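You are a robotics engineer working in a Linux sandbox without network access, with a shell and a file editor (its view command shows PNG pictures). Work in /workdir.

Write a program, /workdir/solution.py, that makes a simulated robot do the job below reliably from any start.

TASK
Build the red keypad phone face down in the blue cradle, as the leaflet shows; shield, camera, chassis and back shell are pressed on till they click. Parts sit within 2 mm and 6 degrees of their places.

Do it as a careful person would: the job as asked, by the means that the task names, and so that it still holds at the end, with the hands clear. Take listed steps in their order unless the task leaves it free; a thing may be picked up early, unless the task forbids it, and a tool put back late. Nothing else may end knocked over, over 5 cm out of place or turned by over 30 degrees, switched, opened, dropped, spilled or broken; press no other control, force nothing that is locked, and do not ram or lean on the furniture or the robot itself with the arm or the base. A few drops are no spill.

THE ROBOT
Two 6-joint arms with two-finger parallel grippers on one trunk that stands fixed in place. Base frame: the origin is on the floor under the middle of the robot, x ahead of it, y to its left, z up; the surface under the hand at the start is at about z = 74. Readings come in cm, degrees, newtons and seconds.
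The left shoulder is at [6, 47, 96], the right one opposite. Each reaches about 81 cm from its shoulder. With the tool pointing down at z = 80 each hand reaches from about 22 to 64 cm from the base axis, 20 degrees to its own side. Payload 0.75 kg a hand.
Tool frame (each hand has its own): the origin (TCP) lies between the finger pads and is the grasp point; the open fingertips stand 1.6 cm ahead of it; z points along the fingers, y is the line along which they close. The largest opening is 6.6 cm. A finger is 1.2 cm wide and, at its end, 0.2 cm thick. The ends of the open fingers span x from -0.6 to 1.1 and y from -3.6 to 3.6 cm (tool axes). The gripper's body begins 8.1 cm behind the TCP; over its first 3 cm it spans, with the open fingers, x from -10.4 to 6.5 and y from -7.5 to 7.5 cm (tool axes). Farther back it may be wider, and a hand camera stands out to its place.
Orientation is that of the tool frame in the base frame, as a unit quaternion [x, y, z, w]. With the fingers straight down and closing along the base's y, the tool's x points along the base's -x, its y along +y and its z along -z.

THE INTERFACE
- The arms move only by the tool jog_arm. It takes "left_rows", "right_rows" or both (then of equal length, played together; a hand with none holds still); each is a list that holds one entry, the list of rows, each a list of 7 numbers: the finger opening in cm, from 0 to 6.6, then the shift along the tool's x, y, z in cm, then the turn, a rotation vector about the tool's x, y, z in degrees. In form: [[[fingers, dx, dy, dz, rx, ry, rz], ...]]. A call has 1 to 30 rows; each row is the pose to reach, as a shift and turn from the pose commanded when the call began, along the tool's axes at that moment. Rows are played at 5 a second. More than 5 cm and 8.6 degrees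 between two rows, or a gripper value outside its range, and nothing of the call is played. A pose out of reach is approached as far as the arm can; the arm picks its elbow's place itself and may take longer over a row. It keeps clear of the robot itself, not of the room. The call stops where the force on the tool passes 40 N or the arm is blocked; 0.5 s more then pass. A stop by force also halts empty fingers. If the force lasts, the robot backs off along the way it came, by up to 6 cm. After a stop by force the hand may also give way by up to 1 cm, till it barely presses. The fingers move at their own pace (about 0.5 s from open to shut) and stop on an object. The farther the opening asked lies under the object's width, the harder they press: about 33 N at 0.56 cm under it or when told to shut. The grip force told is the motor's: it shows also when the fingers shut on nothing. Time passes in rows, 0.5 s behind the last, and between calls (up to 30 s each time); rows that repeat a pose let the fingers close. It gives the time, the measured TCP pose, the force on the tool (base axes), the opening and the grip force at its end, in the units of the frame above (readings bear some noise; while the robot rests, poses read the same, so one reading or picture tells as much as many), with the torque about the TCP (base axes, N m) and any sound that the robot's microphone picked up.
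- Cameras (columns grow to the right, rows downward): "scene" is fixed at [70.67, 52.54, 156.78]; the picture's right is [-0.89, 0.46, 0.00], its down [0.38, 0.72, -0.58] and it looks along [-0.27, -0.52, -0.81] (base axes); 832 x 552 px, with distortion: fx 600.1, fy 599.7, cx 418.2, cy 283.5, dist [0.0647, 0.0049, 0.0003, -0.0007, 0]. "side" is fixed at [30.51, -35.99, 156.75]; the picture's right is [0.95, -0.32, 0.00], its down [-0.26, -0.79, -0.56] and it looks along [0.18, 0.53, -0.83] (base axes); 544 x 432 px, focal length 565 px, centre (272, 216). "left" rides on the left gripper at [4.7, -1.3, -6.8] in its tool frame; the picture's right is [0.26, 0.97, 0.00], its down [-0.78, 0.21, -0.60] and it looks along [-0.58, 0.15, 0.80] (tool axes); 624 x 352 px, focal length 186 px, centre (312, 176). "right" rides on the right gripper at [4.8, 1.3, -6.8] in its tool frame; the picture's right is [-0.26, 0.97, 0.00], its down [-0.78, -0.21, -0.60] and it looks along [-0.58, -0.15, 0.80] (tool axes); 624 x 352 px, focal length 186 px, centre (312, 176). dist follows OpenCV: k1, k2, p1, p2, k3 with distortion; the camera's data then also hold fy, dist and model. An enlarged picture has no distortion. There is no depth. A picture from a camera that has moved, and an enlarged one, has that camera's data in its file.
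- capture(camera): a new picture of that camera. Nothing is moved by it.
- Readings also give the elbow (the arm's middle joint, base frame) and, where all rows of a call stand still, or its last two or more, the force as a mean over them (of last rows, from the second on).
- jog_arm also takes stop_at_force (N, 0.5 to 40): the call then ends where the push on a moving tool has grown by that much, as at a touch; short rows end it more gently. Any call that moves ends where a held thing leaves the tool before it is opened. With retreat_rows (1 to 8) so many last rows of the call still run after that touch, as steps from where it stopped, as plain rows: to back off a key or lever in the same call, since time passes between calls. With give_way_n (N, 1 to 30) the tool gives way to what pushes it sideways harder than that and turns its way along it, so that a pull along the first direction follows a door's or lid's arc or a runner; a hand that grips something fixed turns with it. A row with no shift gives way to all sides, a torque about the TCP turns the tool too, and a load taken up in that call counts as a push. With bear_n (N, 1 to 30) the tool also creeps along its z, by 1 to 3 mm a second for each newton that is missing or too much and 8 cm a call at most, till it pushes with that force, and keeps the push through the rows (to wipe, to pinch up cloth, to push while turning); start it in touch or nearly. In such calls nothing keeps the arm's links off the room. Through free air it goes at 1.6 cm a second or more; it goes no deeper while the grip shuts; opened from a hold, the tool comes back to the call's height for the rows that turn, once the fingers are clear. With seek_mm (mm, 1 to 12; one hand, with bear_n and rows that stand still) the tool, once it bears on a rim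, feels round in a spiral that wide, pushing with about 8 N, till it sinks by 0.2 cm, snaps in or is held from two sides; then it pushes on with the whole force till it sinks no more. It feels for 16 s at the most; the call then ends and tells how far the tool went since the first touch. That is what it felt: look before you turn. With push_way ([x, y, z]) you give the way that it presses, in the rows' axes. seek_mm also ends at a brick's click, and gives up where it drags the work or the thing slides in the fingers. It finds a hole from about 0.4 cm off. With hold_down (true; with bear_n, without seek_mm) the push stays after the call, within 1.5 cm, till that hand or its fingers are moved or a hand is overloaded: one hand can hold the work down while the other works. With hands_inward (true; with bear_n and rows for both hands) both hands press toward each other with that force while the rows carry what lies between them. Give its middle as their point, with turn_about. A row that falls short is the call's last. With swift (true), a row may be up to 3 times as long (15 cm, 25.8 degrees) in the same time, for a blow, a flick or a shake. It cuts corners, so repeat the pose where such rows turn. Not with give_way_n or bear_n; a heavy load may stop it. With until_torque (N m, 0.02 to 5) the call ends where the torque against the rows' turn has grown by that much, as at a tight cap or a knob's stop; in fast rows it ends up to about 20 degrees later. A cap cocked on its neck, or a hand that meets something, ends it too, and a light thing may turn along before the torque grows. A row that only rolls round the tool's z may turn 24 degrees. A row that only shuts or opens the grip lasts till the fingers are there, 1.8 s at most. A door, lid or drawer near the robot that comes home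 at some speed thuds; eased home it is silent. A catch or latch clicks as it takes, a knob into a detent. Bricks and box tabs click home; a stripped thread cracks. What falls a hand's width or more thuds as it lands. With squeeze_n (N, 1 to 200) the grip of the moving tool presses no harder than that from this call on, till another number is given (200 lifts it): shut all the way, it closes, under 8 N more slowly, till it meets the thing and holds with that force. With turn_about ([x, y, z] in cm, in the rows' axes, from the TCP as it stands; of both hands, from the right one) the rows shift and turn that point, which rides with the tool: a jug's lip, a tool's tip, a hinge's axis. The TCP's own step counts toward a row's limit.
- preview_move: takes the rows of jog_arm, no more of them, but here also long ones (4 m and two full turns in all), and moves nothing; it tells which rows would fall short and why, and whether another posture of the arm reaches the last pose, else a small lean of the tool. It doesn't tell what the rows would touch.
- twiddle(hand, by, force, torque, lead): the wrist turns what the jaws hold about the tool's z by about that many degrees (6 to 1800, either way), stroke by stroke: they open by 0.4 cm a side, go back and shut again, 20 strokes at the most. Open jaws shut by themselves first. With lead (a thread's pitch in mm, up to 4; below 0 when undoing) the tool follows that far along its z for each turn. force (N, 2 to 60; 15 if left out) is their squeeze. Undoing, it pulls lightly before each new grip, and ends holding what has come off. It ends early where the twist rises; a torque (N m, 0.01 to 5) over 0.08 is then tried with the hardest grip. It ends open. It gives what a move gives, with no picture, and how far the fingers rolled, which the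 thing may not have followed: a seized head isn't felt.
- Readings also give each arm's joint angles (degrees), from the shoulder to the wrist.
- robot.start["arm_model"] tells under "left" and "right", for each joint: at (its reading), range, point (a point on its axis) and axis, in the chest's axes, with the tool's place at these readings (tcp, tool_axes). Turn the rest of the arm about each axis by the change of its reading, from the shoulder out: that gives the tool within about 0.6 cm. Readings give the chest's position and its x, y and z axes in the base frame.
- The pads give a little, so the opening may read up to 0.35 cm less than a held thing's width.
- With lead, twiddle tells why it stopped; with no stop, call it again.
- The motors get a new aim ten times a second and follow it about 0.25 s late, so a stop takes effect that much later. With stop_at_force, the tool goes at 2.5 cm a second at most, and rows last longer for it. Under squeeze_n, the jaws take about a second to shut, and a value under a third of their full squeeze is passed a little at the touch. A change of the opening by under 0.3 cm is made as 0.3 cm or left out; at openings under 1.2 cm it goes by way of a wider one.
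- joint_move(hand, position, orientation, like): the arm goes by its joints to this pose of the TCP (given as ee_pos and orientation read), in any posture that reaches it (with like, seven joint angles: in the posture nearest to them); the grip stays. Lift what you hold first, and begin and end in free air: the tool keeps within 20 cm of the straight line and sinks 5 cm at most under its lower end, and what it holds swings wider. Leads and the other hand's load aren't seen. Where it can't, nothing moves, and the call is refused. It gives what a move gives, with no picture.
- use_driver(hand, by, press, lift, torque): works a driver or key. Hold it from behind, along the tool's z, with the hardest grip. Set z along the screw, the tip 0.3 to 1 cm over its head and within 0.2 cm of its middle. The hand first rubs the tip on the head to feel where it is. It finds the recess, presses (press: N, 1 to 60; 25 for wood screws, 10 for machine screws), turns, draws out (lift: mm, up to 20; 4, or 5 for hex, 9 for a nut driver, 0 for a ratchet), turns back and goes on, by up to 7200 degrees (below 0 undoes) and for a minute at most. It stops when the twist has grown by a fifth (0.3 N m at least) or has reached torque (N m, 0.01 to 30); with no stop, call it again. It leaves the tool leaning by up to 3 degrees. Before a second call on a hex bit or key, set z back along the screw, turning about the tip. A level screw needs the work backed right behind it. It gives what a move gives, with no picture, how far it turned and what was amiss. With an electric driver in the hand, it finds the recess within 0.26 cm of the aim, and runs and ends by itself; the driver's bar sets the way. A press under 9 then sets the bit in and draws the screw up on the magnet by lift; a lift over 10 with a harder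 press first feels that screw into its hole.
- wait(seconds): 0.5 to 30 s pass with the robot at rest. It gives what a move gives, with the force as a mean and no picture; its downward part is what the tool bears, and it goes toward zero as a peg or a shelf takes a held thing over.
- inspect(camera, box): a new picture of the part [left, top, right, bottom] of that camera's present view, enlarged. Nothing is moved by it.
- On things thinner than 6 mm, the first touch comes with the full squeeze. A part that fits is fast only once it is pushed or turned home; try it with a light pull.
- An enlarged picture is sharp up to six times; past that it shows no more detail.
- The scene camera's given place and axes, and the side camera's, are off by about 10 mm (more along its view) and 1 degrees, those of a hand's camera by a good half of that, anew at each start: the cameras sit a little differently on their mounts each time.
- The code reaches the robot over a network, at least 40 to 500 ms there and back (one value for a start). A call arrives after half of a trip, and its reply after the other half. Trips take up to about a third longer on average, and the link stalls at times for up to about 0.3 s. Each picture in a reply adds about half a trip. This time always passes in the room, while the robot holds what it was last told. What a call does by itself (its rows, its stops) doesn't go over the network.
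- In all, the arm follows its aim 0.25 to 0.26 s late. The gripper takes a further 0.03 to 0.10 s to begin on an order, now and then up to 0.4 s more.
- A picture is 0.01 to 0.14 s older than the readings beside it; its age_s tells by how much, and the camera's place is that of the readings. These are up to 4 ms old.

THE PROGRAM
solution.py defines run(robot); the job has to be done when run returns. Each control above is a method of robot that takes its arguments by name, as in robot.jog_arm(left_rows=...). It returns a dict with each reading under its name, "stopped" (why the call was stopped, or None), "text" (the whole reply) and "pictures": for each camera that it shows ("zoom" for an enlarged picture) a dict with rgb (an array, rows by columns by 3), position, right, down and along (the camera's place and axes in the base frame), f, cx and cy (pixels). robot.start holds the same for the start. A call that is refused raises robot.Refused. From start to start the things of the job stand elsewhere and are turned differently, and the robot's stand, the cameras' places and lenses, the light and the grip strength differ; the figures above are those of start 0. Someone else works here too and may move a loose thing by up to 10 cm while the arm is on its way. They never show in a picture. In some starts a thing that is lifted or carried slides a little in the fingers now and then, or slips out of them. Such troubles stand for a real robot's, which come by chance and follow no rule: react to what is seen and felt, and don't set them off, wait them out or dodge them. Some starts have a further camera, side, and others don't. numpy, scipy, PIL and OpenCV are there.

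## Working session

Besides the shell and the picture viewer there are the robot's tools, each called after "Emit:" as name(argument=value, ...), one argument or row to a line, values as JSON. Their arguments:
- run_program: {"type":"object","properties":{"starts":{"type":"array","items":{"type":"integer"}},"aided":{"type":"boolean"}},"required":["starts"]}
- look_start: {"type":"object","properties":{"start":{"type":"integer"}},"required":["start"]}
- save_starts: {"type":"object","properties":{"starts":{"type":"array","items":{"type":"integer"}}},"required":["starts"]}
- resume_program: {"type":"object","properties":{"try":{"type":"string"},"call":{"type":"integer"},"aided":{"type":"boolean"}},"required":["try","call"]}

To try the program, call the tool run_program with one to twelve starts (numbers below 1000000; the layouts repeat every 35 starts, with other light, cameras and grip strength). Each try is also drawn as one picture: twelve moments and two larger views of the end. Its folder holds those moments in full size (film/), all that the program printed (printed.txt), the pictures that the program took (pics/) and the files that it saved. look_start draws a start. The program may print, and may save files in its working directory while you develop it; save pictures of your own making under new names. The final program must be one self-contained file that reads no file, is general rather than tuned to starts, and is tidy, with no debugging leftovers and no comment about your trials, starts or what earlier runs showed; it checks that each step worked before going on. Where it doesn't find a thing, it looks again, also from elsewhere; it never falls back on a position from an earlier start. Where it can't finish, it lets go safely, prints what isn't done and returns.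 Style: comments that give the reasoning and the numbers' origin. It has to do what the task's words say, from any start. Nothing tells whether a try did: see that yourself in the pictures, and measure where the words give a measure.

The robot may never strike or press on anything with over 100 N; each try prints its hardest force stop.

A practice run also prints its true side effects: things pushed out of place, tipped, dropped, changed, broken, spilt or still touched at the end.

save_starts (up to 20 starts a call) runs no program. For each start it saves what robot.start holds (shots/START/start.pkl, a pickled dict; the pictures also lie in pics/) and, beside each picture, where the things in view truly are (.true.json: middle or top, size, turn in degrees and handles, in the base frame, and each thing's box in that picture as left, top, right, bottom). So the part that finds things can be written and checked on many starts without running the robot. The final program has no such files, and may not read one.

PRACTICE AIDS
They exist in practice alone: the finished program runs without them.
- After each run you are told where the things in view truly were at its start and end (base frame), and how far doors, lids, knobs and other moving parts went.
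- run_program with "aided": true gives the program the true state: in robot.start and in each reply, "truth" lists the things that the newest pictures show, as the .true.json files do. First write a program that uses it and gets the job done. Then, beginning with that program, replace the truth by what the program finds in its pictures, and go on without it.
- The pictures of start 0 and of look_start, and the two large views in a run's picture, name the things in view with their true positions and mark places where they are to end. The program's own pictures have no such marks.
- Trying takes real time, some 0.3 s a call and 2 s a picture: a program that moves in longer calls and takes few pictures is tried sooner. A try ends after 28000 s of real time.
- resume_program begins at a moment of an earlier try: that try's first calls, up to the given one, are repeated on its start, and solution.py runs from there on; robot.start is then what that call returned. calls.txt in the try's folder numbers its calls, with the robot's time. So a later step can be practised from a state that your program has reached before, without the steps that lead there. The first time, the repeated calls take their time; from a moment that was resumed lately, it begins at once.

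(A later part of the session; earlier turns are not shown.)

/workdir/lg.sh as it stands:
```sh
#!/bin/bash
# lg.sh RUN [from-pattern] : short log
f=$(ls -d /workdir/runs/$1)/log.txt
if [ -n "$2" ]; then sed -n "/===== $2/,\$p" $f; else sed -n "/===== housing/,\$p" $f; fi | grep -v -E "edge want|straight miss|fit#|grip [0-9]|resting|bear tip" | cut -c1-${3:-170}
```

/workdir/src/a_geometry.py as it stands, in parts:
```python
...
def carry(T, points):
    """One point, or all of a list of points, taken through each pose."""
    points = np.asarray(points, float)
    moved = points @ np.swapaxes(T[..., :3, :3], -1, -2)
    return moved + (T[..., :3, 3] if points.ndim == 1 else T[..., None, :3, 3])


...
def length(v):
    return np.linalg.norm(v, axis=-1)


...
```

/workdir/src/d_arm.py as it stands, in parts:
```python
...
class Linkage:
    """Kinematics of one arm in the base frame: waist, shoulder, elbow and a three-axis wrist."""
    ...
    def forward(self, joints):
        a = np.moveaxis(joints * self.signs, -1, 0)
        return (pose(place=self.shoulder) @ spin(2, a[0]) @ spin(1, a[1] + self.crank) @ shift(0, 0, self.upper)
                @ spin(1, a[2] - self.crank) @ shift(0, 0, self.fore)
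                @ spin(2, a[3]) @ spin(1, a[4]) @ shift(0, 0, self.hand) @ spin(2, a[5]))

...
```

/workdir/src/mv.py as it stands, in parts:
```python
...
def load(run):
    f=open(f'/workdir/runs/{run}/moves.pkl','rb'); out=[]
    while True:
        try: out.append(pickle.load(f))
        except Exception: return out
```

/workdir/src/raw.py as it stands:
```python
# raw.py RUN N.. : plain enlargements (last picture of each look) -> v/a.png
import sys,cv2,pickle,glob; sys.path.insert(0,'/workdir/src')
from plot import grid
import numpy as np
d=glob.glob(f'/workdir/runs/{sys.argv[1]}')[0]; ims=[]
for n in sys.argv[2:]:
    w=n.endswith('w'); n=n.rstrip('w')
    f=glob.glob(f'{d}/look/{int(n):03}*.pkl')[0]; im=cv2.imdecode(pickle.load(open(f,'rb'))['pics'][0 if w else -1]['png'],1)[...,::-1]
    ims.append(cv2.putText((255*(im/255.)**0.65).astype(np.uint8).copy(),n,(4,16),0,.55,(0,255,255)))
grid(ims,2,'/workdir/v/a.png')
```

```bash
cd /workdir && echo 35; ./lg.sh 026_start35 earpiece | grep -v -E "picked True" | head -60; echo 2;  ./lg.sh 026_start2 battery | head -30; echo 23; ./lg.sh 026_start23 board | head -30
```

```text
35
[189 200] ===== earpiece
[189 200]  PICK earpiece (-2.28 15.21 0.43 h6.6 t0.3) left lean6 camlowFalse room21.3 tip [-0.07  0.    0.23] z0.18 w1.80
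[204 218]  PUT earpiece (-7.80 9.04 1.12 h-111.3 t1.4) False room27.0
[220 242]  put done True False (-7.69 9.01 1.18 h-111.2 t1.5) off [ 0.11 -0.02  0.05 -0.04  0.27  0.04]
[220 242]  hunt earpiece
[223 244]   find earpiece True (-7.70 9.04 1.10 h-113.6 t0.1)
[223 244]  PICK earpiece (-7.70 9.04 1.10 h-113.6 t0.1) left lean2 camlowFalse room28.2 tip [-0.1   0.    0.25] z0.23 w1.80
[236 257]    STOPPED stopped in row 4 (left hand): the held thing left the tool; the commanded pose is now the measured one
[236 257]    TEXT stopped in row 4 (left hand): the held thing left the tool; the commanded pose is now the measured one
[236 257]  picked False gap 0.0
[236 257]  hunt earpiece
[241 261]   find earpiece True (-7.50 8.98 1.10 h-113.6 t0.1)
[241 261]  PICK earpiece (-7.50 8.98 1.10 h-113.6 t0.1) left lean2 camlowTrue room28.7 tip [-0.09  0.    0.25] z0.23 w1.80
[255 279]  PUT earpiece (5.29 -0.03 1.60 h-0.2 t4.7) True room15.6
[276 302]   settle earpiece was [-0.   -0.02  0.08 -0.    1.61  0.29] 0.68 now 0.68
[276 302]  put done True True (5.33 0.02 1.58 h0.7 t0.4) off [ 0.04 -0.01 -0.04 -0.04  5.16  0.35]
[276 302] ===== microphone
[276 302]  PICK microphone (-6.84 -17.80 0.40 h-11.2 t0.2) right lean2 camlowTrue room18.7 tip [-0.16  0.    0.19] z0.17 w1.20
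[292 325]  PUT microphone (-8.99 -15.60 0.42 h115.8 t1.5) False room19.0
[308 349]  put done True False (-8.91 -15.54 0.49 h115.7 t1.6) off [ 0.08  0.06  0.07  0.    0.1  -0.03]
[308 349]  hunt microphone
[311 351]   find microphone True (-8.92 -15.48 0.40 h115.8 t0.2)
[311 351]  PICK microphone (-8.92 -15.48 0.40 h115.8 t0.2) left lean6 camlowFalse room6.5 tip [-0.1   0.    0.27] z0.22 w1.20
[331 378]  PUT microphone (-1.92 13.29 0.42 h132.0 t1.9) False room19.1
[344 396]  put done True False (-1.92 13.22 0.44 h131.8 t1.8) off [ 0.01 -0.07  0.02 -0.25 -0.01 -0.21]
[344 396]  hunt microphone
[346 398]   find microphone False (-1.92 13.22 0.44 h131.8 t1.8)
[349 400]   find microphone True (-1.90 13.17 0.40 h130.1 t0.0)
[349 400]  PICK microphone (-1.90 13.17 0.40 h130.1 t0.0) left lean10 camlowFalse room16.7 tip [-0.01  0.    0.26] z0.17 w1.20
[363 413]  PUT microphone (-2.01 13.29 0.45 h-15.9 t5.2) False room28.6
[376 432]  put done True False (-1.94 13.25 0.48 h-16.3 t5.7) off [ 0.07 -0.03  0.02 -0.58 -0.8  -0.37]
[376 432]  hunt microphone
[380 434]   find microphone True (-2.02 13.08 0.40 h-21.5 t0.2)
[380 434]  PICK microphone (-2.02 13.08 0.40 h-21.5 t0.2) left lean6 camlowFalse room30.9 tip [-0.1   0.    0.27] z0.22 w1.20
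[393 446]  PUT microphone (-5.59 -0.02 1.64 h0.4 t4.9) True room25.1
[414 465]   settle microphone was [-0.03  0.09  0.16  3.3  -1.11 -1.78] 0.83 now 0.82
[414 465]  put done True True (-5.55 0.03 1.60 h-2.5 t0.2) off [ 0.02  0.06 -0.05  5.06 -0.18 -2.66]
[414 465] ===== board
[414 465]  PICK board (6.52 -10.02 1.12 h0.1 t0.2) left lean14 camlowFalse room7.1 tip [-3.71  0.   -0.14] z-0.26 w4.70
[428 484]  PUT board (0.04 -0.03 2.04 h0.2 t0.2) True room26.8
[449 502]   settle board was [-0.    0.02  0.02  0.24  0.31 -0.26] 0.76 now 0.76
[449 502]  put done True True (-0.03 0.02 2.05 h-0.3 t0.3) off [-0.02  0.02 -0.    0.14  0.08 -0.24]
[449 502] ===== shield
[449 502]  PICK shield (-6.02 -13.33 1.09 h0.1 t0.6) left lean6 camlowFalse room10.3 tip [ 0.07 -0.    0.14] z0.09 w2.60
[466 519] Traceback (most recent call last):
  File "/workdir/src/dev.py", line 100, in main
    try: script(B)
         ~~~~~~^^^
  File "solution.py", line 6, in script
    for p in B.scene.parts[0:14]: B.fit(p)
                                  ~~~~~^^^
  File "/workdir/src/dev.py", line 52, in g
    try: r=f(*a,**k)
           ~^^^^^^^^
  File "/workdir/src/h_job.py", line 278, in fit
    self.deliver(arm, part, bearable + 3)
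    ~~~~~~~~~~~~^^^^^^^^^^^^^^^^^^^^^^^^^
  File "/workdir/src/h_job.py", line 228, in deliver
    raise Trouble(f"the {part.name} can't be put down as it is held")
a_geometry.Trouble: the shield can't be put down as it is held
2
[717 923] ===== battery
[717 923]  PICK battery (-4.29 -24.15 1.13 h4.2 t0.1) left lean34 camlowFalse room5.9 tip [0.   1.13 0.35] z0.07 w5.40
[734 943]  picked True gap 5.34 vs plan [ 0.02 -0.11  0.01  0.68  0.22 -0.48]
[734 943]  PUT battery (0.44 -0.00 2.70 h0.2 t0.1) True room26.7
[755 968]   settle battery was [ 0.17 -0.05  0.19  0.79 -3.03 -1.99] 0.73 now 0.71
[755 968]  put done True False (0.59 -0.10 2.70 h-2.1 t1.3) off [ 0.16 -0.09  0.01  0.29 -1.3  -2.29]
[755 968]  hunt battery
[759 971]   find battery False (0.59 -0.10 2.70 h-2.1 t1.3)
[762 976]   find battery False (0.59 -0.10 2.70 h-2.1 t1.3)
[765 980]   find battery False (0.59 -0.10 2.70 h-2.1 t1.3)
[770 984]   find battery False (0.59 -0.10 2.70 h-2.1 t1.3)
[774 990]   find battery False (0.59 -0.10 2.70 h-2.1 t1.3)
[777 996]   find battery False (0.59 -0.10 2.70 h-2.1 t1.3)
[779 1000]   find battery False (0.59 -0.10 2.70 h-2.1 t1.3)
[781 1003]   find battery False (0.59 -0.10 2.70 h-2.1 t1.3)
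[784 1006]   find battery False (0.59 -0.10 2.70 h-2.1 t1.3)
[788 1011]   find battery False (0.59 -0.10 2.70 h-2.1 t1.3)
[790 1018]   find battery False (0.59 -0.10 2.70 h-2.1 t1.3)
[792 1021]   find battery False (0.59 -0.10 2.70 h-2.1 t1.3)
[794 1027]   find battery False (0.59 -0.10 2.70 h-2.1 t1.3)
[796 1030]   find battery False (0.59 -0.10 2.70 h-2.1 t1.3)
[798 1035]   find battery False (0.59 -0.10 2.70 h-2.1 t1.3)
[800 1041]   find battery False (0.59 -0.10 2.70 h-2.1 t1.3)
[803 1045]   find battery False (0.59 -0.10 2.70 h-2.1 t1.3)
[807 1049]   find battery False (0.59 -0.10 2.70 h-2.1 t1.3)
[812 1055]   find battery False (0.59 -0.10 2.70 h-2.1 t1.3)
[817 1061]   find battery False (0.59 -0.10 2.70 h-2.1 t1.3)
[820 1068]   find battery False (0.59 -0.10 2.70 h-2.1 t1.3)
[823 1072]   find battery False (0.59 -0.10 2.70 h-2.1 t1.3)
[826 1078]   find battery False (0.59 -0.10 2.70 h-2.1 t1.3)
23
[442 587] ===== board
[442 587]  PICK board (6.53 -10.02 1.10 h-0.1 t0.1) left lean26 camlowFalse room2.8 tip [-5.07  0.   -0.03] z-0.24 w4.70
[459 614]  picked False gap 5.8
[459 614]  PICK board (6.54 -10.00 1.10 h-0.0 t0.1) left lean30 camlowFalse room1.5 tip [-3.5   0.   -0.01] z-0.26 w4.70
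[474 630]  picked True gap 4.62 vs plan [ 0.05  0.01 -0.07 -0.81 -0.83  0.31]
[474 630]  PUT board (-0.02 -0.01 2.05 h0.3 t0.1) True room21.8
[475 635]   STOPPED stopped in row 8 (left hand): the held thing left the tool; the commanded pose is now the measured one
[475 635]   TEXT stopped in row 8 (left hand): the held thing left the tool; the commanded pose is now the measured one
[482 650]  put done False False (-0.01 0.21 3.65 h0.5 t0.2) off [0.02 0.19 1.61 0.19 0.1  0.13]
[482 650]  hunt board
[487 654]   find board True (5.34 -6.74 1.39 h-0.4 t0.9)
[487 654]  PICK board (5.34 -6.74 1.39 h-0.4 t0.9) left lean38 camlowFalse room2.0 tip [ 4.28 -0.    0.05] z-0.24 w4.70
[493 663]  picked False gap 5.81
[493 663]  hunt board
[496 666]   find board True (5.46 -6.91 0.82 h-1.2 t16.4)
[496 666] Traceback (most recent call last):
  File "/workdir/src/dev.py", line 100, in main
    try: script(B)
         ~~~~~~^^^
  File "solution.py", line 6, in script
    for p in B.scene.parts[0:14]: B.fit(p)
                                  ~~~~~^^^
  File "/workdir/src/dev.py", line 52, in g
    try: r=f(*a,**k)
           ~^^^^^^^^
  File "/workdir/src/h_job.py", line 275, in fit
    arm, grasp = Planner(self.scene, part).first_hold(self.arms, shunned, bearable)
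                 ~~~~~~~~~~~~~~~~~~~~~~~~~~~~~~~~~~~~^^^^^^^^^^^^^^^^^^^^^^^^^^^^^^
  File "/workdir/src/g_plan.py", line 190, in first_hold
    raise Trouble(f"no hand can take hold of the {part.name} where it lies")
```

```bash
cd /workdir && sed -n '/===== shield/,$p' runs/026_start35/log.txt | cut -c1-200 | head -24; echo; sed -n '/===== board/,$p' runs/026_start23/log.txt | cut -c1-190 | head -64 | grep -v straight
```

```text
[449 502] ===== shield
[449 502]  PICK shield (-6.02 -13.33 1.09 h0.1 t0.6) left lean6 camlowFalse room10.3 tip [ 0.07 -0.    0.14] z0.09 w2.60
[452 506]   fit#167 l agr0.72 inn [-0.   -0.    0.01 -0.07  0.02  0.18] shiel0.73
[453 508]   straight miss [-0.05  0.    0.    0.21  0.22 -0.03] band [ 0.   -0.08 -0.09  0.04 -0.08 -0.1 ]
[455 508]   fit#168 l agr0.73 inn [-0.03  0.02  0.02  0.04 -0.05  0.04] shiel0.74
[456 510]   edge want [ 0.09  0.06 -0.75] miss [-0.05  0.28 -0.25] F [-4.0, 4.6, 1.4]
[457 511]   edge want [ 0.05 -0.28 -0.15] miss [-0.01 -0.09  0.12] F [-5.3, 7.1, 1.7]
[458 512]   edge want [ 0.01  0.09 -0.32] miss [ 0.06 -0.08  0.12] F [0.4, -1.1, 1.5]
[459 513]   edge want [-0.06  0.08 -0.12] miss [ 0.08 -0.03  0.08] F [-1.8, 3.7, 1.1]
[460 514]   edge want [-0.08  0.03 -0.08] miss [ 0.06 -0.02  0.04] F [0.3, 0.4, -0.3]
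[461 515]   edge want [-0.06  0.02 -0.04] miss [-0.07  0.04  0.03] F [1.2, -2.0, -0.7]
[462 516]   edge want [ 0.07 -0.04 -0.03] miss [-0.02  0.05  0.01] F [0.2, -0.7, 0.9]
[463 518]   grip 0.0 gap 2.55 force 13.4
[464 519]   straight miss [-0.01 -0.   -0.28  0.22  0.28 -0.18] band [ 0.01 -0.2   0.24 -0.02 -0.3   0.04]
[466 519]   fit#169 l agr0.74 inn [-0.02 -0.04 -0.02 -0.01  0.    0.03] shiel0.75 grip [-0.    0.01  0.01  0.41  0.85  0.03]
[466 519]  picked True gap 2.55 vs plan [ 0.01  0.01 -0.28  0.08  1.43  0.04]
[466 519] Traceback (most recent call last):
  File "/workdir/src/dev.py", line 100, in main
    try: script(B)
         ~~~~~~^^^
  File "solution.py", line 6, in script
    for p in B.scene.parts[0:14]: B.fit(p)
                                  ~~~~~^^^
  File "/workdir/src/dev.py", line 52, in g

[442 587] ===== board
[442 587]  PICK board (6.53 -10.02 1.10 h-0.1 t0.1) left lean26 camlowFalse room2.8 tip [-5.07  0.   -0.03] z-0.24 w4.70
[446 597]   fit#171 l agr0.76 inn [ 0.01 -0.02  0.03 -0.03 -0.05  0.04] shiel0.77 buzze0.81
[449 600]   fit#172 l agr0.76 inn [-0.01 -0.04  0.02 -0.01  0.06 -0.01] board0.81 shiel0.71 buzze0.80
[450 603]   edge want [-0.06  0.1  -0.64] miss [-0.08  0.07 -0.31] F [2.1, -3.2, 0.3]
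[451 604]   edge want [ 0.08 -0.07 -0.09] miss [-0.02  0.05  0.06] F [-0.5, 0.9, 1.5]
[452 605]   edge want [ 0.02 -0.05 -0.26] miss [ 0.03 -0.07  0.18] F [0.4, -1.3, 1.5]
[453 606]   edge want [-0.03  0.07 -0.18] miss [ 0.03 -0.05  0.14] F [0.6, -0.8, 1.4]
[454 607]   edge want [-0.03  0.05 -0.14] miss [ 0.04 -0.    0.08] F [-1.1, 3.8, 1.0]
[455 608]   edge want [-0.04  0.   -0.08] miss [-0.08  0.17 -0.18] F [2.7, -2.9, -0.6]
[456 609]   edge want [ 0.08 -0.17  0.18] miss [-0.02 -0.03  0.17] F [-4.6, 6.7, 2.2]
[457 610]   edge want [ 0.02  0.03 -0.17] miss [0.15 0.07 0.06] F [0.5, -2.3, 0.2]
[458 612]   edge want [-0.15 -0.07 -0.06] miss [-0.12  0.15 -0.33] F [2.4, -2.5, 0.3]
[459 614]  picked False gap 5.8
[459 614]  PICK board (6.54 -10.00 1.10 h-0.0 t0.1) left lean30 camlowFalse room1.5 tip [-3.5   0.   -0.01] z-0.26 w4.70
[462 616]   fit#173 l agr0.77 inn [ 0.03  0.02 -0.   -0.02  0.04 -0.03] board0.81
[465 619]   fit#174 l agr0.77 inn [-0.02  0.    0.   -0.01  0.02  0.  ] board0.81 shiel0.72 buzze0.81
[466 621]   edge want [-0.15  0.26 -0.95] miss [-0.07  0.17 -0.56] F [1.9, -5.7, -0.4]
[467 622]   edge want [ 0.07 -0.17  0.16] miss [-0.05  0.09 -0.03] F [-3.5, 6.5, 1.5]
[468 624]   edge want [ 0.05 -0.09 -0.17] miss [ 0.1  -0.09  0.15] F [1.1, -1.7, 1.1]
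[469 625]   edge want [-0.1   0.09 -0.15] miss [-0.15  0.13 -0.1 ] F [-2.6, 4.2, -0.3]
[470 627]   edge want [ 0.15 -0.13  0.1 ] miss [ 0.01  0.03 -0.09] F [-4.2, 6.4, 2.1]
[471 629]   grip 0.0 gap 4.64 force 11.4
[474 630]   fit#175 l agr0.75 inn [-0.02 -0.03 -0.03 -0.02  0.06  0.  ] board0.79 shiel0.75 buzze0.80 grip [ 0.17  0.03  0.04 -0.21  0.24  0.68]
[474 630]  picked True gap 4.62 vs plan [ 0.05  0.01 -0.07 -0.81 -0.83  0.31]
[474 630]  PUT board (-0.02 -0.01 2.05 h0.3 t0.1) True room21.8
[475 635]   STOPPED stopped in row 8 (left hand): the held thing left the tool; the commanded pose is now the measured one
[475 635]   TEXT stopped in row 8 (left hand): the held thing left the tool; the commanded pose is now the measured one
[477 635]   fit#176 l agr0.54 inn [ 0.03 -0.    0.02  0.13  0.14  0.02] housi0.62 displ0.84 keypa0.83 board0.15 grip [-0.03 -0.   -0.01 -0.04 -0.03  0.06]
[477 635]   fit#177 l agr0.54 inn [ 0.03 -0.    0.02  0.13  0.16  0.01] housi0.62 displ0.84 keypa0.83 board0.15 grip [-0.03 -0.   -0.01 -0.04 -0.02  0.05]
[482 650]  put done False False (-0.01 0.21 3.65 h0.5 t0.2) off [0.02 0.19 1.61 0.19 0.1  0.13]
[482 650]  hunt board
[486 654]   fit#178 l agr0.74 inn [-0.02 -0.02 -0.01 -0.09 -0.05 -0.08] keypa0.86 micro0.84
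[487 654]    resting board [10.9  -6.73  0.39] 1.69(5.21 -6.82 1.39 h-2.6 t0.0) 1.21(7.98 -6.74 1.38 h-3.0 t4.7) 1.19(6.20 -6.85 1.39 h178.1 t0.0)
[487 654]    fit#180 l agr0.74 inn [-0.    0.   -0.01 -0.01  0.02  0.02] keypa0.86 micro0.85
[487 654]    fit#181 l agr0.74 inn [ 0.    0.   -0.01 -0.01  0.03  0.02] keypa0.86 micro0.85
[487 654]   find board True (5.34 -6.74 1.39 h-0.4 t0.9)
[487 654]  PICK board (5.34 -6.74 1.39 h-0.4 t0.9) left lean38 camlowFalse room2.0 tip [ 4.28 -0.    0.05] z-0.24 w4.70
[490 659]   fit#182 l agr0.58 inn [-0.05  0.04  0.02 -0.25  0.01  0.14] board0.51
[493 663]   fit#183 l agr0.57 inn [ 0.09 -0.04 -0.02  0.12  0.22 -0.14] board0.49
[493 663]  picked False gap 5.81
[493 663]  hunt board
[495 666]   fit#184 l agr0.73 inn [ 0.   -0.01  0.   -0.01 -0.07 -0.04] 
[496 666]    resting board [ 7.23 -7.2   0.4 ] 1.66(5.43 -6.84 1.25 h-3.4 t3.5) 1.39(5.63 -6.83 1.38 h178.0 t9.6) 1.01(5.42 -6.88 1.10 h-1.5 t0.0)
[496 666]    fit#186 l agr0.73 inn [-0.01 -0.01  0.    0.04 -0.03  0.02] 
[496 666]    fit#187 l agr0.76 inn [-0.01 -0.01  0.    0.02 -0.02  0.01] 
[496 666]   find board True (5.46 -6.91 0.82 h-1.2 t16.4)
[496 666] Traceback (most recent call last):
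  File "/workdir/src/dev.py", line 100, in main
    try: script(B)
         ~~~~~~^^^
  File "solution.py", line 6, in script
    for p in B.scene.parts[0:14]: B.fit(p)
```

```bash
cd /workdir && sed -n '/===== battery/,$p' runs/026_start2/log.txt | cut -c1-200 | sed -n '14,50p'
```

```text
[732 943]   straight miss [-0.17  0.11 -0.44  0.54  0.24  0.18] band [-0.01 -0.2  -0.07 -0.07 -0.12  0.08]
[734 943]   fit#228 l agr0.75 inn [-0.02 -0.01  0.02  0.03 -0.02  0.07] batte0.76 grip [ 0.02 -0.   -0.    0.19  0.18 -0.28]
[734 943]  picked True gap 5.34 vs plan [ 0.02 -0.11  0.01  0.68  0.22 -0.48]
[734 943]  PUT battery (0.44 -0.00 2.70 h0.2 t0.1) True room26.7
[737 948]   fit#229 l agr0.77 inn [-0.   -0.04 -0.04 -0.01  0.1   0.11] camer0.70 chass0.78 louds0.71 batte0.76 grip [-0.01 -0.   -0.01 -0.06  0.09 -0.03]
[738 951]   straight miss [-0.16  0.13 -0.16  0.44  0.12 -0.27] band [-0.02 -0.13 -0.27 -0.   -0.03 -0.02]
[740 951]   fit#230 l agr0.74 inn [-0.    0.01  0.03  0.01  0.    0.06] camer0.75 chass0.73 louds0.63 batte0.76 grip [ 0.   -0.    0.   -0.01  0.01 -0.01]
[741 954]   edge want [ 0.13 -0.16 -0.28] miss [-0.13  0.1  -0.12] F [-1.9, 0.6, 1.0]
[742 955]   edge want [ 0.13 -0.1  -0.13] miss [-0.02  0.04 -0.01] F [-1.4, -0.4, 0.9]
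[744 955]   fit#231 l agr0.76 inn [ 0.01  0.02  0.02  0.06 -0.06 -0.02] camer0.73 chass0.80 louds0.67 batte0.77 grip [ 0.   -0.    0.   -0.02 -0.04 -0.01]
[745 956]   edge want [ 0.03 -0.08 -0.16] miss [-0.08  0.08 -0.06] F [-0.6, 0.7, 1.9]
[746 958]   edge want [ 0.08 -0.08 -0.11] miss [-0.02 -0.01  0.07] F [-0.1, 0.7, 1.1]
[747 959]   edge want [ 0.02  0.01 -0.25] miss [ 0.18 -0.03  0.12] F [-4.7, 1.1, 0.4]
[748 960]   edge want [-0.18  0.03 -0.24] miss [ 0.21 -0.17  0.21] F [1.8, 0.2, 3.9]
[749 961]   edge want [-0.21  0.17 -0.21] miss [ 0.2  -0.17  0.2 ] F [0.8, -0.7, 3.0]
[750 962]   edge want [-0.2   0.17 -0.22] miss [ 0.2  -0.16  0.22] F [1.2, -1.0, 4.6]
[751 964]   grip 6.23 gap 6.23 force 0.0
[752 967]   straight miss [ 0.22 -0.06  0.12  0.05 -0.24  0.31] band [-0.02 -0.11 -0.14  0.29 -0.06 -0.16]
[753 968]   grip 6.6 gap 6.6 force 0.0
[755 968]   fit#232 l agr0.75 inn [-0.03 -0.03  0.    0.01  0.    0.03] chass0.78 louds0.74 lamp0.86 batte0.73
[755 968]    fit#233 l agr0.73 inn [ 0.01 -0.   -0.02 -0.03  0.14 -0.01] chass0.77 louds0.65 lamp0.85 batte0.71
[755 968]   settle battery was [ 0.17 -0.05  0.19  0.79 -3.03 -1.99] 0.73 now 0.71
[755 968]  put done True False (0.59 -0.10 2.70 h-2.1 t1.3) off [ 0.16 -0.09  0.01  0.29 -1.3  -2.29]
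[755 968]  hunt battery
[757 971]   fit#234 l agr0.69 inn [ 0.02 -0.01 -0.03 -0.03 -0.04 -0.01] 
[758 971]    resting battery [ 2.27 -0.05  2.7 ] -1.10(0.66 -0.14 2.82 h-8.9 t0.0) -1.33(1.04 0.78 2.82 h-91.4 t0.0) -1.55(0.12 -0.08 3.35 h180.0 t180.0)
[759 971]    resting battery [-10.63  -3.7    0.01] -1.59(-7.96 -2.24 1.62 h11.7 t33.8) -1.62(-10.89 0.50 0.00 h104.8 t0.0) -2.68(-10.78 0.12 0.53 h0.0 t180.0)
[759 971]   find battery False (0.59 -0.10 2.70 h-2.1 t1.3)
[761 976]   fit#237 l agr0.72 inn [ 0.   -0.01  0.02  0.01  0.04 -0.  ] lamp0.86
[762 976]    resting battery [8.34 0.18 0.01] -1.33(10.89 -3.94 0.00 h177.0 t0.0) -2.36(6.54 3.46 2.23 h-169.5 t27.4) -3.39(7.91 0.39 1.58 h110.9 t35.9)
[762 976]   find battery False (0.59 -0.10 2.70 h-2.1 t1.3)
[764 980]   fit#239 l agr0.72 inn [-0.04 -0.05 -0.02  0.01 -0.09  0.19] 
[765 980]    resting battery [ 1.08 -0.36  2.73] 0.52(1.11 0.77 3.35 h0.0 t180.0) 0.40(1.11 0.78 2.82 h87.8 t0.0) 0.39(1.10 0.61 2.82 h-95.2 t0.0)
[765 980]   find battery False (0.59 -0.10 2.70 h-2.1 t1.3)
[767 984]   fit#241 l agr0.73 inn [-0.    0.03 -0.   -0.01  0.11  0.12] 
[768 984]    resting battery [ 0.56 -0.15  2.72] -0.00(0.68 0.02 2.82 h-2.8 t0.0) -0.72(0.69 -0.01 3.35 h0.0 t180.0) -0.75(0.41 -1.19 2.82 h56.6 t0.0)
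[769 984]    resting battery [7.4  0.31 1.4 ] -1.35(11.57 -0.87 0.53 h0.0 t180.0) -1.92(10.77 1.37 0.00 h79.2 t0.0) -1.93(10.98 0.48 0.00 h-114.2 t0.0)
```

```bash
cd /workdir && python3 src/raw.py 026_start2 231 232 234w 235 240 242
```

```text
(no output)
```

View /workdir/v/a.png

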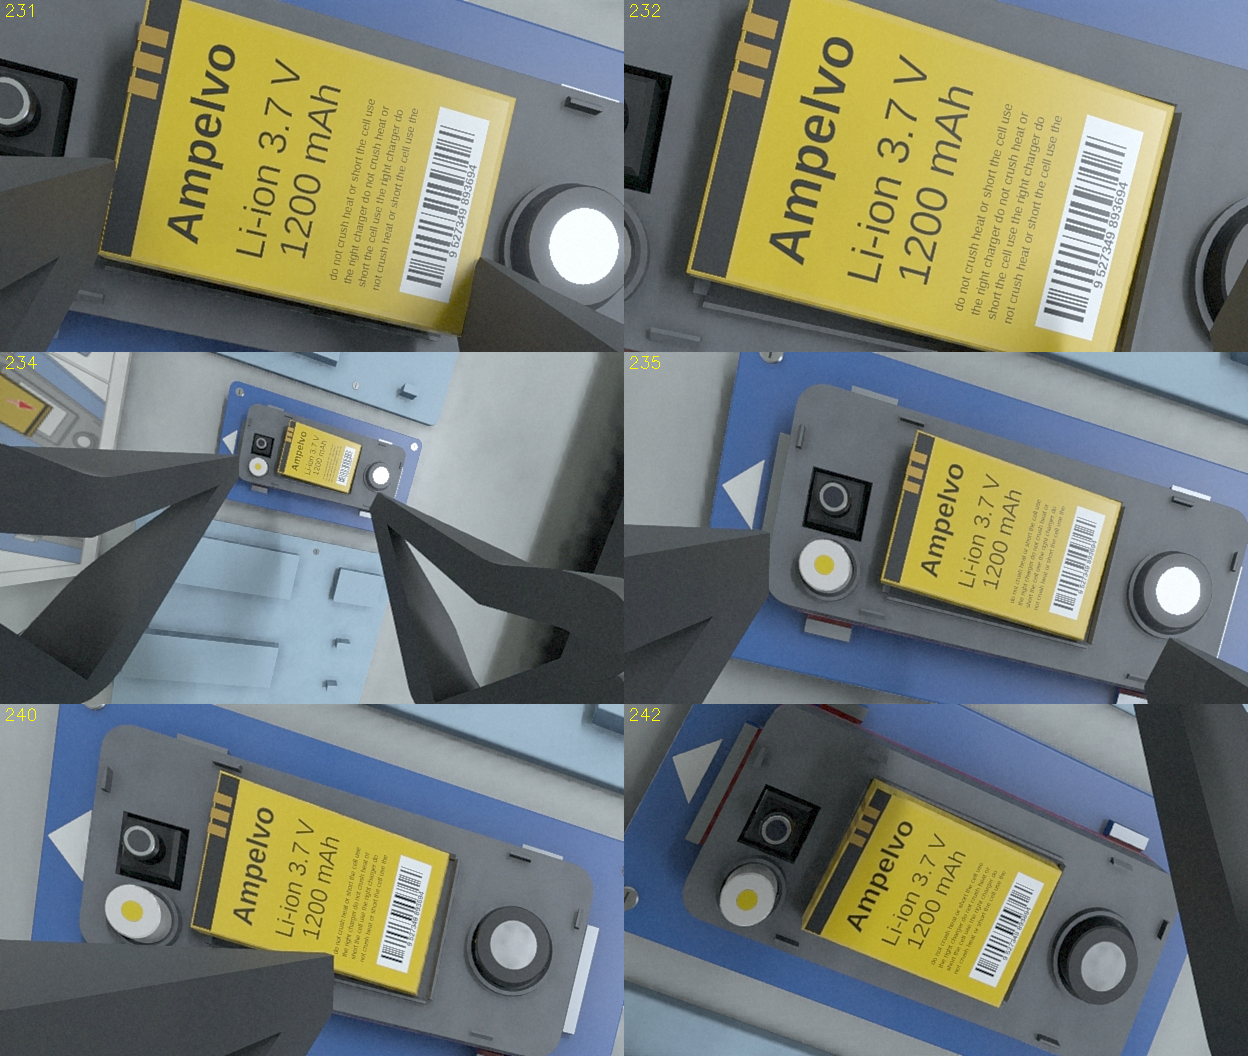

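```bash
cd /workdir && for s in 4 10; do echo == $s; ./lg.sh 026_start$s housing 150 | grep -v -E "picked True|settle|TEXT|hunt|put done True True|put done True False|find .* True|pressed" | sed -e 's/camlow[A-Za-z]* //' -e 's/ tip \[.*\] / /' | grep -v "=====" ; done
```

```text
== 4
[68 83]  PICK housing (6.52 10.02 1.11 h-0.1 t0.6) left lean6 room12.2 z0.08 w5.40
[85 103]  PUT housing (0.00 0.00 1.40 h0.0 t0.0) True room12.6
[109 127]  PICK display (-5.98 26.88 1.10 h-0.0 t0.1) left lean2 room21.2 z0.19 w5.00
[124 143]  PUT display (2.01 0.01 1.54 h-0.2 t0.1) True room16.0
[147 167]  PICK keypad (-6.00 10.03 1.10 h0.0 t0.1) left lean2 room33.9 z0.34 w4.40
[162 183]  PUT keypad (3.81 10.34 1.15 h-50.2 t1.3) False room21.4
[178 202]  PICK keypad (3.74 10.36 1.10 h-49.8 t0.2) left lean2 room13.8 z0.34 w4.40
[192 221]  PUT keypad (9.55 10.31 1.22 h39.7 t2.9) False room14.1
[208 245]  PICK keypad (9.42 10.37 1.10 h39.8 t0.2) left lean2 room14.5 z0.34 w4.40
[223 260]  PUT keypad (-2.82 0.04 1.43 h-0.3 t0.1) True room23.0
[224 264]   STOPPED stopped in row 8 (left hand): the held thing left the tool; the commanded pose is now the measured one
[227 271]  put done False False (-2.98 0.15 2.23 h-0.1 t0.7) off [-0.15  0.12  0.8   0.44  0.33  0.02]
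[231 275]   find keypad False (-2.98 0.15 2.23 h-0.1 t0.7)
[234 281]  PICK keypad (5.85 7.03 1.38 h28.8 t1.0) left lean2 room16.2 z0.37 w4.40
[250 298]  PUT keypad (-2.85 -0.02 1.43 h-0.0 t0.2) True room21.6
[272 319]  PICK earpiece (-2.01 22.27 0.42 h-3.6 t0.2) left lean2 room13.7 z0.23 w1.80
[286 337]  PUT earpiece (5.31 0.00 1.66 h-0.1 t4.8) True room12.9
[310 361]  PICK microphone (0.32 -24.21 0.40 h-8.8 t0.2) right lean2 room14.8 z0.11 w0.70
[325 386]  PUT microphone (-8.95 -11.68 0.40 h125.7 t0.4) False room11.6
[342 406]   find microphone False (-9.07 -11.69 0.43 h125.4 t0.8)
[347 410]  PICK microphone (-9.12 -11.59 0.40 h125.9 t0.1) left lean6 room16.2 z0.22 w1.20
[363 438]  PUT microphone (3.06 14.11 0.42 h120.7 t1.5) False room29.2
[380 459]  PICK microphone (2.94 14.22 0.40 h123.0 t0.1) left lean10 room24.2 z0.17 w1.20
[399 484]  PUT microphone (5.69 14.32 0.42 h90.9 t1.5) False room26.5
[415 502]  PICK microphone (5.73 14.27 0.40 h88.9 t0.1) left lean10 room26.3 z0.17 w1.20
[430 516]  PUT microphone (-4.20 13.68 0.40 h-138.0 t0.2) False room25.9
[447 540]  PICK microphone (-4.39 13.70 0.40 h-138.3 t0.1) left lean6 room26.8 z0.22 w1.20
[464 558]  PUT microphone (-5.59 0.01 1.57 h-0.3 t0.2) True room21.9
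[485 581]  PICK board (6.31 -10.07 1.12 h0.3 t0.0) left lean18 room7.2 z-0.26 w4.70
[500 600]  PUT board (-6.40 22.24 1.16 h109.0 t0.8) False room33.1
[516 620]  PICK board (-6.36 22.22 1.11 h108.8 t0.4) left lean6 room28.5 z-0.21 w4.70
[531 636]  PUT board (-0.01 -0.03 2.04 h0.1 t0.1) True room21.9
[554 661]  PICK shield (-3.16 -12.38 0.40 h-22.6 t0.2) left lean10 room10.4 z0.09 w2.60
[568 675]  PUT shield (-2.86 -0.03 2.13 h-0.1 t0.1) True room27.4
[569 679]   STOPPED stopped in row 11 (left hand): the held thing left the tool; the commanded pose is now the measured one
[569 679]  put done False False (-2.94 0.25 4.97 h0.3 t0.3) off [-0.08  0.28  2.84  0.14 -0.12  0.38]
[574 684]  PICK shield (-2.23 -0.02 2.73 h-37.4 t179.6) left lean6 room17.9 z0.17 w2.60
[588 703]  PUT shield (4.76 8.61 1.47 h115.1 t179.8) False room19.1
[604 722]  PICK shield (4.69 8.72 1.10 h11.4 t0.3) left lean6 room24.2 z0.09 w2.60
[619 742]  PUT shield (-2.86 0.01 2.14 h0.2 t0.1) True room25.9
[640 762]  PRESS shield
[656 785]  PICK camera (5.37 -24.31 0.41 h18.2 t0.1) right lean10 room13.4 z0.19 w1.20
[661 800]   refind camera [ 0.02  0.    0.1  -0.1   0.07  0.01]
[676 813]  PUT camera (-8.78 -17.13 0.42 h-11.0 t1.1) False room22.1
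[692 831]  PICK camera (-8.93 -17.11 0.40 h-10.9 t0.1) left lean14 room10.7 z0.19 w1.20
[711 860]  PUT camera (4.71 -0.01 2.21 h-0.5 t5.1) True room16.4
[731 880]  PRESS camera
[744 897]  PICK buzzer (-4.91 -7.02 0.44 h0.3 t0.3) left lean2 room14.9 z0.16 w1.20
[760 918]  PUT buzzer (-4.71 -1.20 2.14 h179.6 t0.4) True room23.1
[781 943]  PICK chassis (6.52 19.10 1.10 h-0.3 t0.3) left lean14 room19.6 z0.14 w5.40
[796 964]  PUT chassis (-0.06 0.06 1.78 h0.0 t0.1) True room26.1
[824 993]  PRESS chassis
[840 1021]  PICK loudspeaker (9.95 26.92 0.41 h-0.2 t0.3) left lean10 room9.0 z0.21 w2.02
[856 1042]  PUT loudspeaker (-4.37 0.03 2.70 h-99.8 t0.0) True room27.7
[879 1071]  PICK lamp (-5.58 19.55 0.39 h-0.1 t0.2) left lean2 room21.3 z0.19 w1.20
[882 1076]  picked False gap 6.57
[885 1079]  PICK lamp (-3.01 18.18 0.40 h0.1 t0.0) left lean2 room30.3 z0.18 w1.21
[901 1096]  PUT lamp (4.70 1.62 2.70 h140.2 t0.2) True room15.7
[920 1121]  PICK battery (-6.01 -24.26 1.11 h-0.0 t0.1) left lean30 room4.3 z0.07 w5.40
[939 1148]  PUT battery (-5.64 10.21 1.15 h140.1 t0.9) False room31.8
[957 1173]  PICK battery (-5.76 10.07 1.10 h140.9 t0.0) left lean14 room33.4 z0.17 w5.40
[971 1188]  PUT battery (0.46 -0.03 2.68 h0.2 t0.1) True room25.0
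[993 1214]  PICK shell (6.51 -19.04 1.08 h0.1 t0.1) right lean18 room8.9 z-0.04 w5.40
[1011 1244]  picked False gap 6.61
[1011 1244]  PICK shell (6.51 -19.03 1.08 h0.0 t0.0) right lean22 room14.7 z-0.05 w5.40
[1026 1257]  PUT shell (-2.64 -12.38 1.21 h-22.9 t1.0) False room4.7
[1042 1274]  PICK shell (-2.80 -12.47 1.09 h-23.3 t0.1) left lean10 room9.8 z0.16 w5.40
[1064 1308]  PUT shell (0.05 -0.01 2.68 h0.3 t0.1) True room24.3
[1086 1329]  PRESS shell
== 10
[69 99]  PICK housing (6.52 10.02 1.10 h0.0 t0.5) left lean6 room20.2 z0.07 w5.40
[85 120]  PUT housing (0.00 0.00 1.40 h0.0 t0.0) True room16.1
[107 145]  PICK display (-5.74 27.21 1.10 h0.9 t0.1) left lean2 room17.9 z0.19 w5.00
[122 170]  PUT display (2.35 9.85 1.11 h20.6 t0.1) False room24.3
[137 190]  PICK display (2.30 9.92 1.09 h21.1 t0.2) left lean2 room24.4 z0.19 w5.00
[151 208]  PUT display (1.98 0.00 1.54 h-0.2 t0.3) True room10.2
[174 234]  PICK keypad (-6.01 10.02 1.10 h-0.1 t0.1) left lean2 room31.9 z0.34 w4.40
[189 254]  PUT keypad (7.55 9.21 1.24 h11.2 t3.8) False room11.0
[205 275]  PICK keypad (7.50 9.21 1.10 h11.2 t0.1) left lean2 room10.9 z0.34 w4.40
[221 296]  picked False gap 5.61
[221 296]  PICK keypad (7.50 9.22 1.10 h11.2 t0.3) left lean2 room14.9 z0.34 w4.40
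[238 319]  PUT keypad (-2.90 0.05 1.43 h-0.3 t0.1) True room19.1
[259 344]  PICK earpiece (-7.24 20.11 0.42 h-6.9 t0.2) left lean6 room11.4 z0.18 w1.80
[277 365]  PUT earpiece (5.33 -0.03 1.65 h-0.1 t5.0) True room9.8
[302 395]  PICK microphone (-2.40 -16.48 0.40 h10.8 t0.0) right lean22 room16.9 z0.17 w1.20
[320 429]  PUT microphone (-5.52 0.01 1.63 h0.1 t8.9) True room0.9
[344 456]  PICK board (6.52 -10.02 1.12 h-0.0 t0.2) left lean30 room2.2 z-0.33 w4.70
[362 488]  PUT board (-5.06 22.30 1.15 h99.3 t0.5) False room24.1
[378 511]  PICK board (-5.02 22.25 1.10 h99.4 t0.2) left lean6 room27.7 z-0.17 w4.70
[392 528]  PUT board (0.04 0.02 2.04 h0.3 t0.0) True room16.7
[416 561]  PICK shield (-6.01 -13.32 1.10 h-0.2 t0.1) left lean14 room9.2 z0.01 w1.80
[434 590]  PUT shield (8.52 11.53 1.12 h-7.5 t0.9) False room18.8
[435 594]   STOPPED stopped in row 6 (left hand): the force on the tool passed its limit at 40 N (the readings are from after the stop); the commanded
[437 594]   refind shield [ 0.04 -0.44  0.22  0.53 -1.62  0.3 ]
[437 594]  put done False True (-5.85 -13.64 2.12 h0.2 t2.1) off [-14.37 -25.17   1.     0.64  -1.9    7.76]
[437 594]  PUT shield (2.32 11.68 1.14 h-12.1 t2.0) False room27.7
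[457 621]  PICK shield (2.38 11.64 1.10 h-12.2 t0.1) left lean6 room26.0 z0.09 w1.80
[471 638]  PUT shield (-2.72 0.01 2.14 h0.2 t0.1) True room20.8
[496 667]  PRESS shield
[509 688]  PICK camera (1.11 -26.13 0.41 h-7.3 t0.1) right lean14 room17.8 z0.09 w1.20
[524 713]  PUT camera (-6.09 -8.28 1.10 h49.2 t0.3) False room9.0
[530 722]   refind camera [-0.01  0.03 -0.02  1.84  0.44 -0.05]
[539 735]  PICK camera (-6.04 -8.48 1.10 h49.2 t0.1) left lean14 room14.2 z0.19 w1.20
[557 771]  picked False gap 2.31
[557 771]  PICK camera (-6.07 -8.50 1.10 h49.0 t0.1) left lean10 room15.0 z0.19 w1.20
[577 798]  PUT camera (4.88 0.06 2.13 h0.4 t0.2) True room9.7
[605 832]  PRESS camera
[609 843]   refind camera [ 0.05  0.13  0.17  5.3  -5.47 -0.66]
[619 858]  PICK buzzer (-2.15 -13.45 0.42 h-0.3 t0.6) right lean14 room18.5 z0.10 w1.20
[635 886]  PUT buzzer (-4.62 -1.25 2.13 h60.0 t0.1) True room6.3
[659 915]  PICK chassis (6.52 19.01 1.09 h-0.2 t0.2) left lean14 room18.3 z0.14 w5.40
[678 950]  PUT chassis (0.06 0.02 1.78 h-0.2 t0.5) True room20.3
[699 975]  PRESS chassis
[716 1005]  PICK loudspeaker (4.27 25.33 0.42 h0.7 t0.1) left lean6 room29.9 z0.21 w2.00
[731 1024]  PUT loudspeaker (-4.35 0.03 2.72 h-119.8 t0.3) True room14.0
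[751 1050]  PICK lamp (-2.31 15.93 0.41 h-0.3 t0.2) left lean2 room26.1 z0.19 w1.21
[766 1072]  PUT lamp (4.66 1.65 2.69 h-39.9 t0.0) True room8.8
[789 1100]  PICK battery (-4.73 -24.41 1.12 h5.1 t0.1) right lean6 room25.6 z0.18 w3.60
[808 1134]  PUT battery (-8.95 -9.76 0.44 h-48.4 t0.8) False room16.5
[825 1155]  PICK battery (-8.89 -9.84 0.40 h-48.2 t0.0) left lean14 room9.0 z0.18 w5.40
[839 1181]  PUT battery (5.57 11.06 1.15 h95.4 t1.0) False room24.4
[856 1209]  PICK battery (5.54 11.08 1.10 h95.6 t0.1) left lean14 room24.9 z0.18 w5.40
[870 1227]  PUT battery (0.40 -0.02 2.68 h-0.5 t0.2) True room21.8
[900 1272]  PICK shell (6.37 -18.98 1.08 h0.3 t0.1) right lean30 room16.9 z0.18 w5.40
[916 1300]  PUT shell (0.00 -0.02 2.68 h0.1 t0.2) True room3.5
[944 1333]  PRESS shell
```

```bash
cd /workdir && grep -h "picked True" runs/026_start{4,10,35}/log.txt | sed 's/.*vs plan//' | head -70 | awk '{gsub(/[\[\]]/,""); printf "%s %s %s | ", $1,$2,$3} END{print ""}'; sed -n '/===== shield/,$p' runs/026_start10/log.txt | cut -c1-200 | sed -n '2,30p'; sed -n 435p runs/026_start10/calls.txt | cut -c1-1200
```

```text
-0.09 -0.01 -0.13 | 0.03 0.1 0.02 | 0.11 0.02 -0.06 | -0.04 -0.05 -0.09 | -0.04 -0.04 0.03 | -0.04 0. -0.01 | -0.12 -0.02 0.03 | -0.05 0.01 -0.08 | 0.1 -0.04 -0.18 | 0.14 -0.13 -0.11 | 0.14 -0.04 -0.04 | 0.09 -0.01 -0.01 | -0.08 0.02 -0.16 | 0.01 0.02 -0.11 | -0.15 -0. 0.09 | -0.16 0. 0.11 | -0.08 0.03 -0.02 | -0.1 0.01 0.03 | 0.02 0.15 -0.15 | -0.11 -0.06 0.02 | -0.11 0.01 0. | -0.18 0.02 -0.12 | 0.02 0. 0.06 | 0.03 0.15 -0.16 | 0.03 0.15 -0.02 | -0. -0.01 0.03 | -0.15 0.03 -0.06 | 0.02 -0.02 0.02 | 0.02 0.03 -0.14 | 0.01 0.01 -0.02 | -0.08 -0.11 -0.04 | 0.09 0.02 -0.05 | 0.06 -0.03 -0.02 | 0.09 0.01 -0.12 | -0.07 -0. -0.1 | 0.08 0. -0.07 | 0.01 0.14 -0.3 | 0. -0.02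 -0.04 | -0.03 -0.01 0.01 | -0.01 -0.03 0.17 | 0.11 -0.06 0. | 0.14 -0. -0.03 | 0.05 0.03 0.04 | 0.04 0.02 -0.1 | 0.09 0. -0.01 | 0.04 0.06 -0.15 | 0.03 0.01 -0.02 | 0.16 -0.01 0.03 | -0.07 0. -0.13 | 0.04 0. 0.06 | 0.07 -0.05 0.1 | -0.19 -0.01 -0.04 | 0.12 0.01 -0.07 | 0.1 -0.01 0.14 | 0.2 -0.13 -0.17 | 0.01 -0.28 -0.02 | 0.11 0. -0.09 | 0.02 0.03 0.05 | 0.01 0.01 -0.28 | 
[416 561]  PICK shield (-6.01 -13.32 1.10 h-0.2 t0.1) left lean14 camlowFalse room9.2 tip [0.   0.85 0.13] z0.01 w1.80
[420 574]   fit#137 l agr0.73 inn [ 0.06  0.03  0.06 -0.1   0.21  0.12] shiel0.82 buzze0.69
[421 578]   straight miss [-0.1   0.11 -0.28  0.2   0.2  -0.43] band [-0.01 -0.08  0.03 -0.04 -0.09  0.06]
[423 578]   fit#138 l agr0.72 inn [ 0.01 -0.04  0.03 -0.04 -0.08 -0.06] shiel0.82 buzze0.73
[424 580]   edge want [ 0.08 -0.14 -0.35] miss [-0.07  0.01 -0.16] F [-5.8, 6.1, 1.8]
[425 581]   edge want [ 0.07 -0.01 -0.24] miss [ 0.09  0.15 -0.15] F [1.1, -2.3, 1.2]
[426 582]   edge want [-0.09 -0.15 -0.05] miss [-0.02  0.08 -0.01] F [-2.4, 3.1, 1.1]
[427 583]   edge want [ 0.02 -0.08  0.01] miss [-0.05  0.05 -0.02] F [-3.0, 3.9, 1.4]
[428 584]   edge want [ 0.05 -0.05  0.02] miss [ 0.01  0.1  -0.13] F [2.1, -2.8, 0.5]
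[429 586]   edge want [-0.01 -0.1   0.13] miss [0.   0.04 0.11] F [-3.1, 3.5, 0.8]
[430 587]   edge want [-0.   -0.04 -0.11] miss [-0.05 -0.02 -0.01] F [1.5, -3.1, -0.1]
[431 588]   grip 0.0 gap 1.99 force 14.5
[432 590]   straight miss [ 0.01  0.02 -1.44  0.26 -0.08  0.1 ] band [ 0.02 -0.97  0.25  0.11 -0.15  0.03]
[434 590]   fit#139 l agr0.75 inn [-0.02 -0.03 -0.07 -0.09  0.   -0.01] shiel0.82 buzze0.73 grip [0.02 0.01 0.   0.08 0.2  0.08]
[434 590]  picked True gap 1.97 vs plan [ 0.01  0.14 -0.3   0.88  0.26  0.02]
[434 590]  PUT shield (8.52 11.53 1.12 h-7.5 t0.9) False room18.8
[435 594]   STOPPED stopped in row 6 (left hand): the force on the tool passed its limit at 40 N (the readings are from after the stop); the commanded pose is now the measured one
[435 594]   TEXT stops so far: 1, the hardest at 40 N | stopped in row 6 (left hand): the force on the tool passed its limit at 40 N (the readings are from after the stop); the commanded pose is now t
[437 594]   fit#140 l agr0.64 inn [ 0.02  0.05  0.07 -0.03 -0.01  0.04] shiel0.33 buzze0.81 grip [-0.   -0.01  0.01  0.14  0.04 -0.23]
[437 594]    fit#141 l agr0.76 inn [-0.   -0.01 -0.01 -0.01  0.    0.  ] shiel0.73 buzze0.81 grip [-0.03 -0.04  0.09  1.66  1.69  0.32]
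[437 594]   refind shield [ 0.04 -0.44  0.22  0.53 -1.62  0.3 ]
[437 594]  put done False True (-5.85 -13.64 2.12 h0.2 t2.1) off [-14.37 -25.17   1.     0.64  -1.9    7.76]
[437 594]  PUT shield (2.32 11.68 1.14 h-12.1 t2.0) False room27.7
[438 597]    TEXT stops so far: 1, the hardest at 40 N
[438 597]   straight miss [-0.11  0.03 -0.99  0.7   0.62 -0.08] band [ 0.02 -3.36  0.96  0.1  -0.52  0.01]
[439 598]   TEXT stops so far: 1, the hardest at 40 N
[440 603]   TEXT stops so far: 1, the hardest at 40 N
[442 603]   fit#142 l agr0.78 inn [ 0.04 -0.02 -0.03 -0.01  0.09 -0.07] shiel0.82 grip [-0.02  0.01  0.05 -0.04  0.29  0.01]
[443 605]    TEXT stops so far: 1, the hardest at 40 N
435 593.5 s jog_arm
```

```bash
cd /workdir && cat src/mv.py; cat > /tmp/gr.py <<'EOF'
import sys; sys.path.insert(0,'/workdir/src')
from h_job import *
from mv import load
import pickle
np.set_printoptions(precision=2,suppress=True,linewidth=220)
R=[]
for run in sys.argv[1:]:
    st=pickle.load(open(f'runs/{run}/start.pkl','rb')); M=load(run)
    for k,m in enumerate(M):
        if m['why']=='grip' and 'squeeze_n' in m['opt']:
            L=Linkage(st,m['hand']); d=carry(L.forward(m['after']),TIP)-carry(L.forward(m['before']),TIP)
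            R.append(np.r_[d,m['after']-m['before'],m['cmds'][-1]-m['before'],m['before'][2]-L.crank,m['t']-M[k-1]['t']])
R=np.array(R); print(len(R)); print('mean',R.mean(0)); print('sd',R.std(0))
for r in R[np.argsort(-length(R[:,:3]))][:14]: print(r[:3],r[3:9],r[9:15],r[15:])
EOF
python3 /tmp/gr.py $(cd runs; ls -d 026*)
```

```text
import pickle,numpy as np
np.set_printoptions(precision=2,suppress=True,linewidth=220)
def load(run):
    f=open(f'/workdir/runs/{run}/moves.pkl','rb'); out=[]
    while True:
        try: out.append(pickle.load(f))
        except Exception: return out
101
mean [-0.01  0.   -0.03  0.    0.04 -0.02  0.01  0.02  0.    0.02 -0.58 -0.25 -0.02  0.01  0.03 68.13  1.5 ]
sd [ 0.08  0.08  0.09  0.1   0.09  0.27  0.27  0.3   0.32  0.18  0.35  0.44  0.2   0.32  0.29 24.97  0.21]
[ 0.03  0.15 -0.31] [-0.07  0.1   0.39 -0.09 -0.36  0.15] [ 0.12 -1.03  0.45  0.14 -0.47  0.1 ] [35.85  1.5 ]
[-0.01  0.1  -0.31] [-0.05  0.04  0.54  0.02 -0.58 -0.1 ] [-0.11 -0.83  0.08 -0.15 -0.46 -0.09] [37.35  1.3 ]
[0.03 0.12 0.27] [ 0.07 -0.09 -0.37  0.01  0.34  0.08] [ 0.08 -0.69 -0.71 -0.01  0.14  0.01] [35.52  1.3 ]
[-0.08 -0.14  0.23] [ 0.11  0.02 -0.48 -0.1   0.39  0.23] [ 0.2  -0.77 -0.61  0.12  0.13  0.07] [27.93  1.6 ]
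[ 0.22 -0.15  0.07] [-0.01  0.28 -0.48 -0.46 -0.3  -0.01] [-0.08 -0.43 -0.73 -0.09 -0.16 -0.29] [27.23  1.8 ]
[-0.17  0.12 -0.17] [-0.19 -0.07  0.52  0.41 -0.15 -0.32] [-0.22 -1.59  0.41  0.27 -0.24 -0.25] [43.6  1.4]
[-0.17 -0.09 -0.15] [ 0.12 -0.11  0.54  0.21 -0.62 -0.15] [ 0.13 -1.13  0.58  0.14 -0.66 -0.01] [39.98  1.6 ]
[ 0.14 -0.03  0.19] [-0.01 -0.04 -0.29 -0.27  0.21  0.11] [ 0.09 -0.89 -0.63 -0.07  0.14  0.09] [47.29  1.5 ]
[ 0.23 -0.01  0.03] [-0.09  0.25 -0.57  0.06  0.25 -0.26] [-0.04 -0.27 -0.81 -0.13  0.17  0.25] [81.83  1.5 ]
[ 0.07  0.16 -0.14] [-0.11 -0.11  0.49 -0.08 -0.35 -0.14] [-0.22 -0.97 -0.15 -0.04 -0.03 -0.23] [39.17  1.3 ]
[-0.09  0.09 -0.17] [-0.04  0.11  0.16  0.06 -0.02 -0.18] [-0.19 -0.4   0.03  0.11 -0.21 -0.28] [54.13  1.4 ]
[ 0.06  0.2  -0.03] [-0.2   0.06 -0.06  0.07  0.38 -0.37] [-0.16 -1.1   0.29  0.03 -0.22 -0.14] [43.11  1.7 ]
[0.02 0.07 0.19] [ 0.02  0.05 -0.5   0.03  0.61 -0.09] [ 0.19 -0.63 -0.62  0.04  0.39  0.19] [55.54  0.9 ]
[ 0.14 -0.07  0.13] [ 0.03  0.07 -0.49 -0.22  0.46  0.24] [ 0.07 -0.14 -0.9  -0.08  0.32  0.24] [89.55  1.4 ]
```

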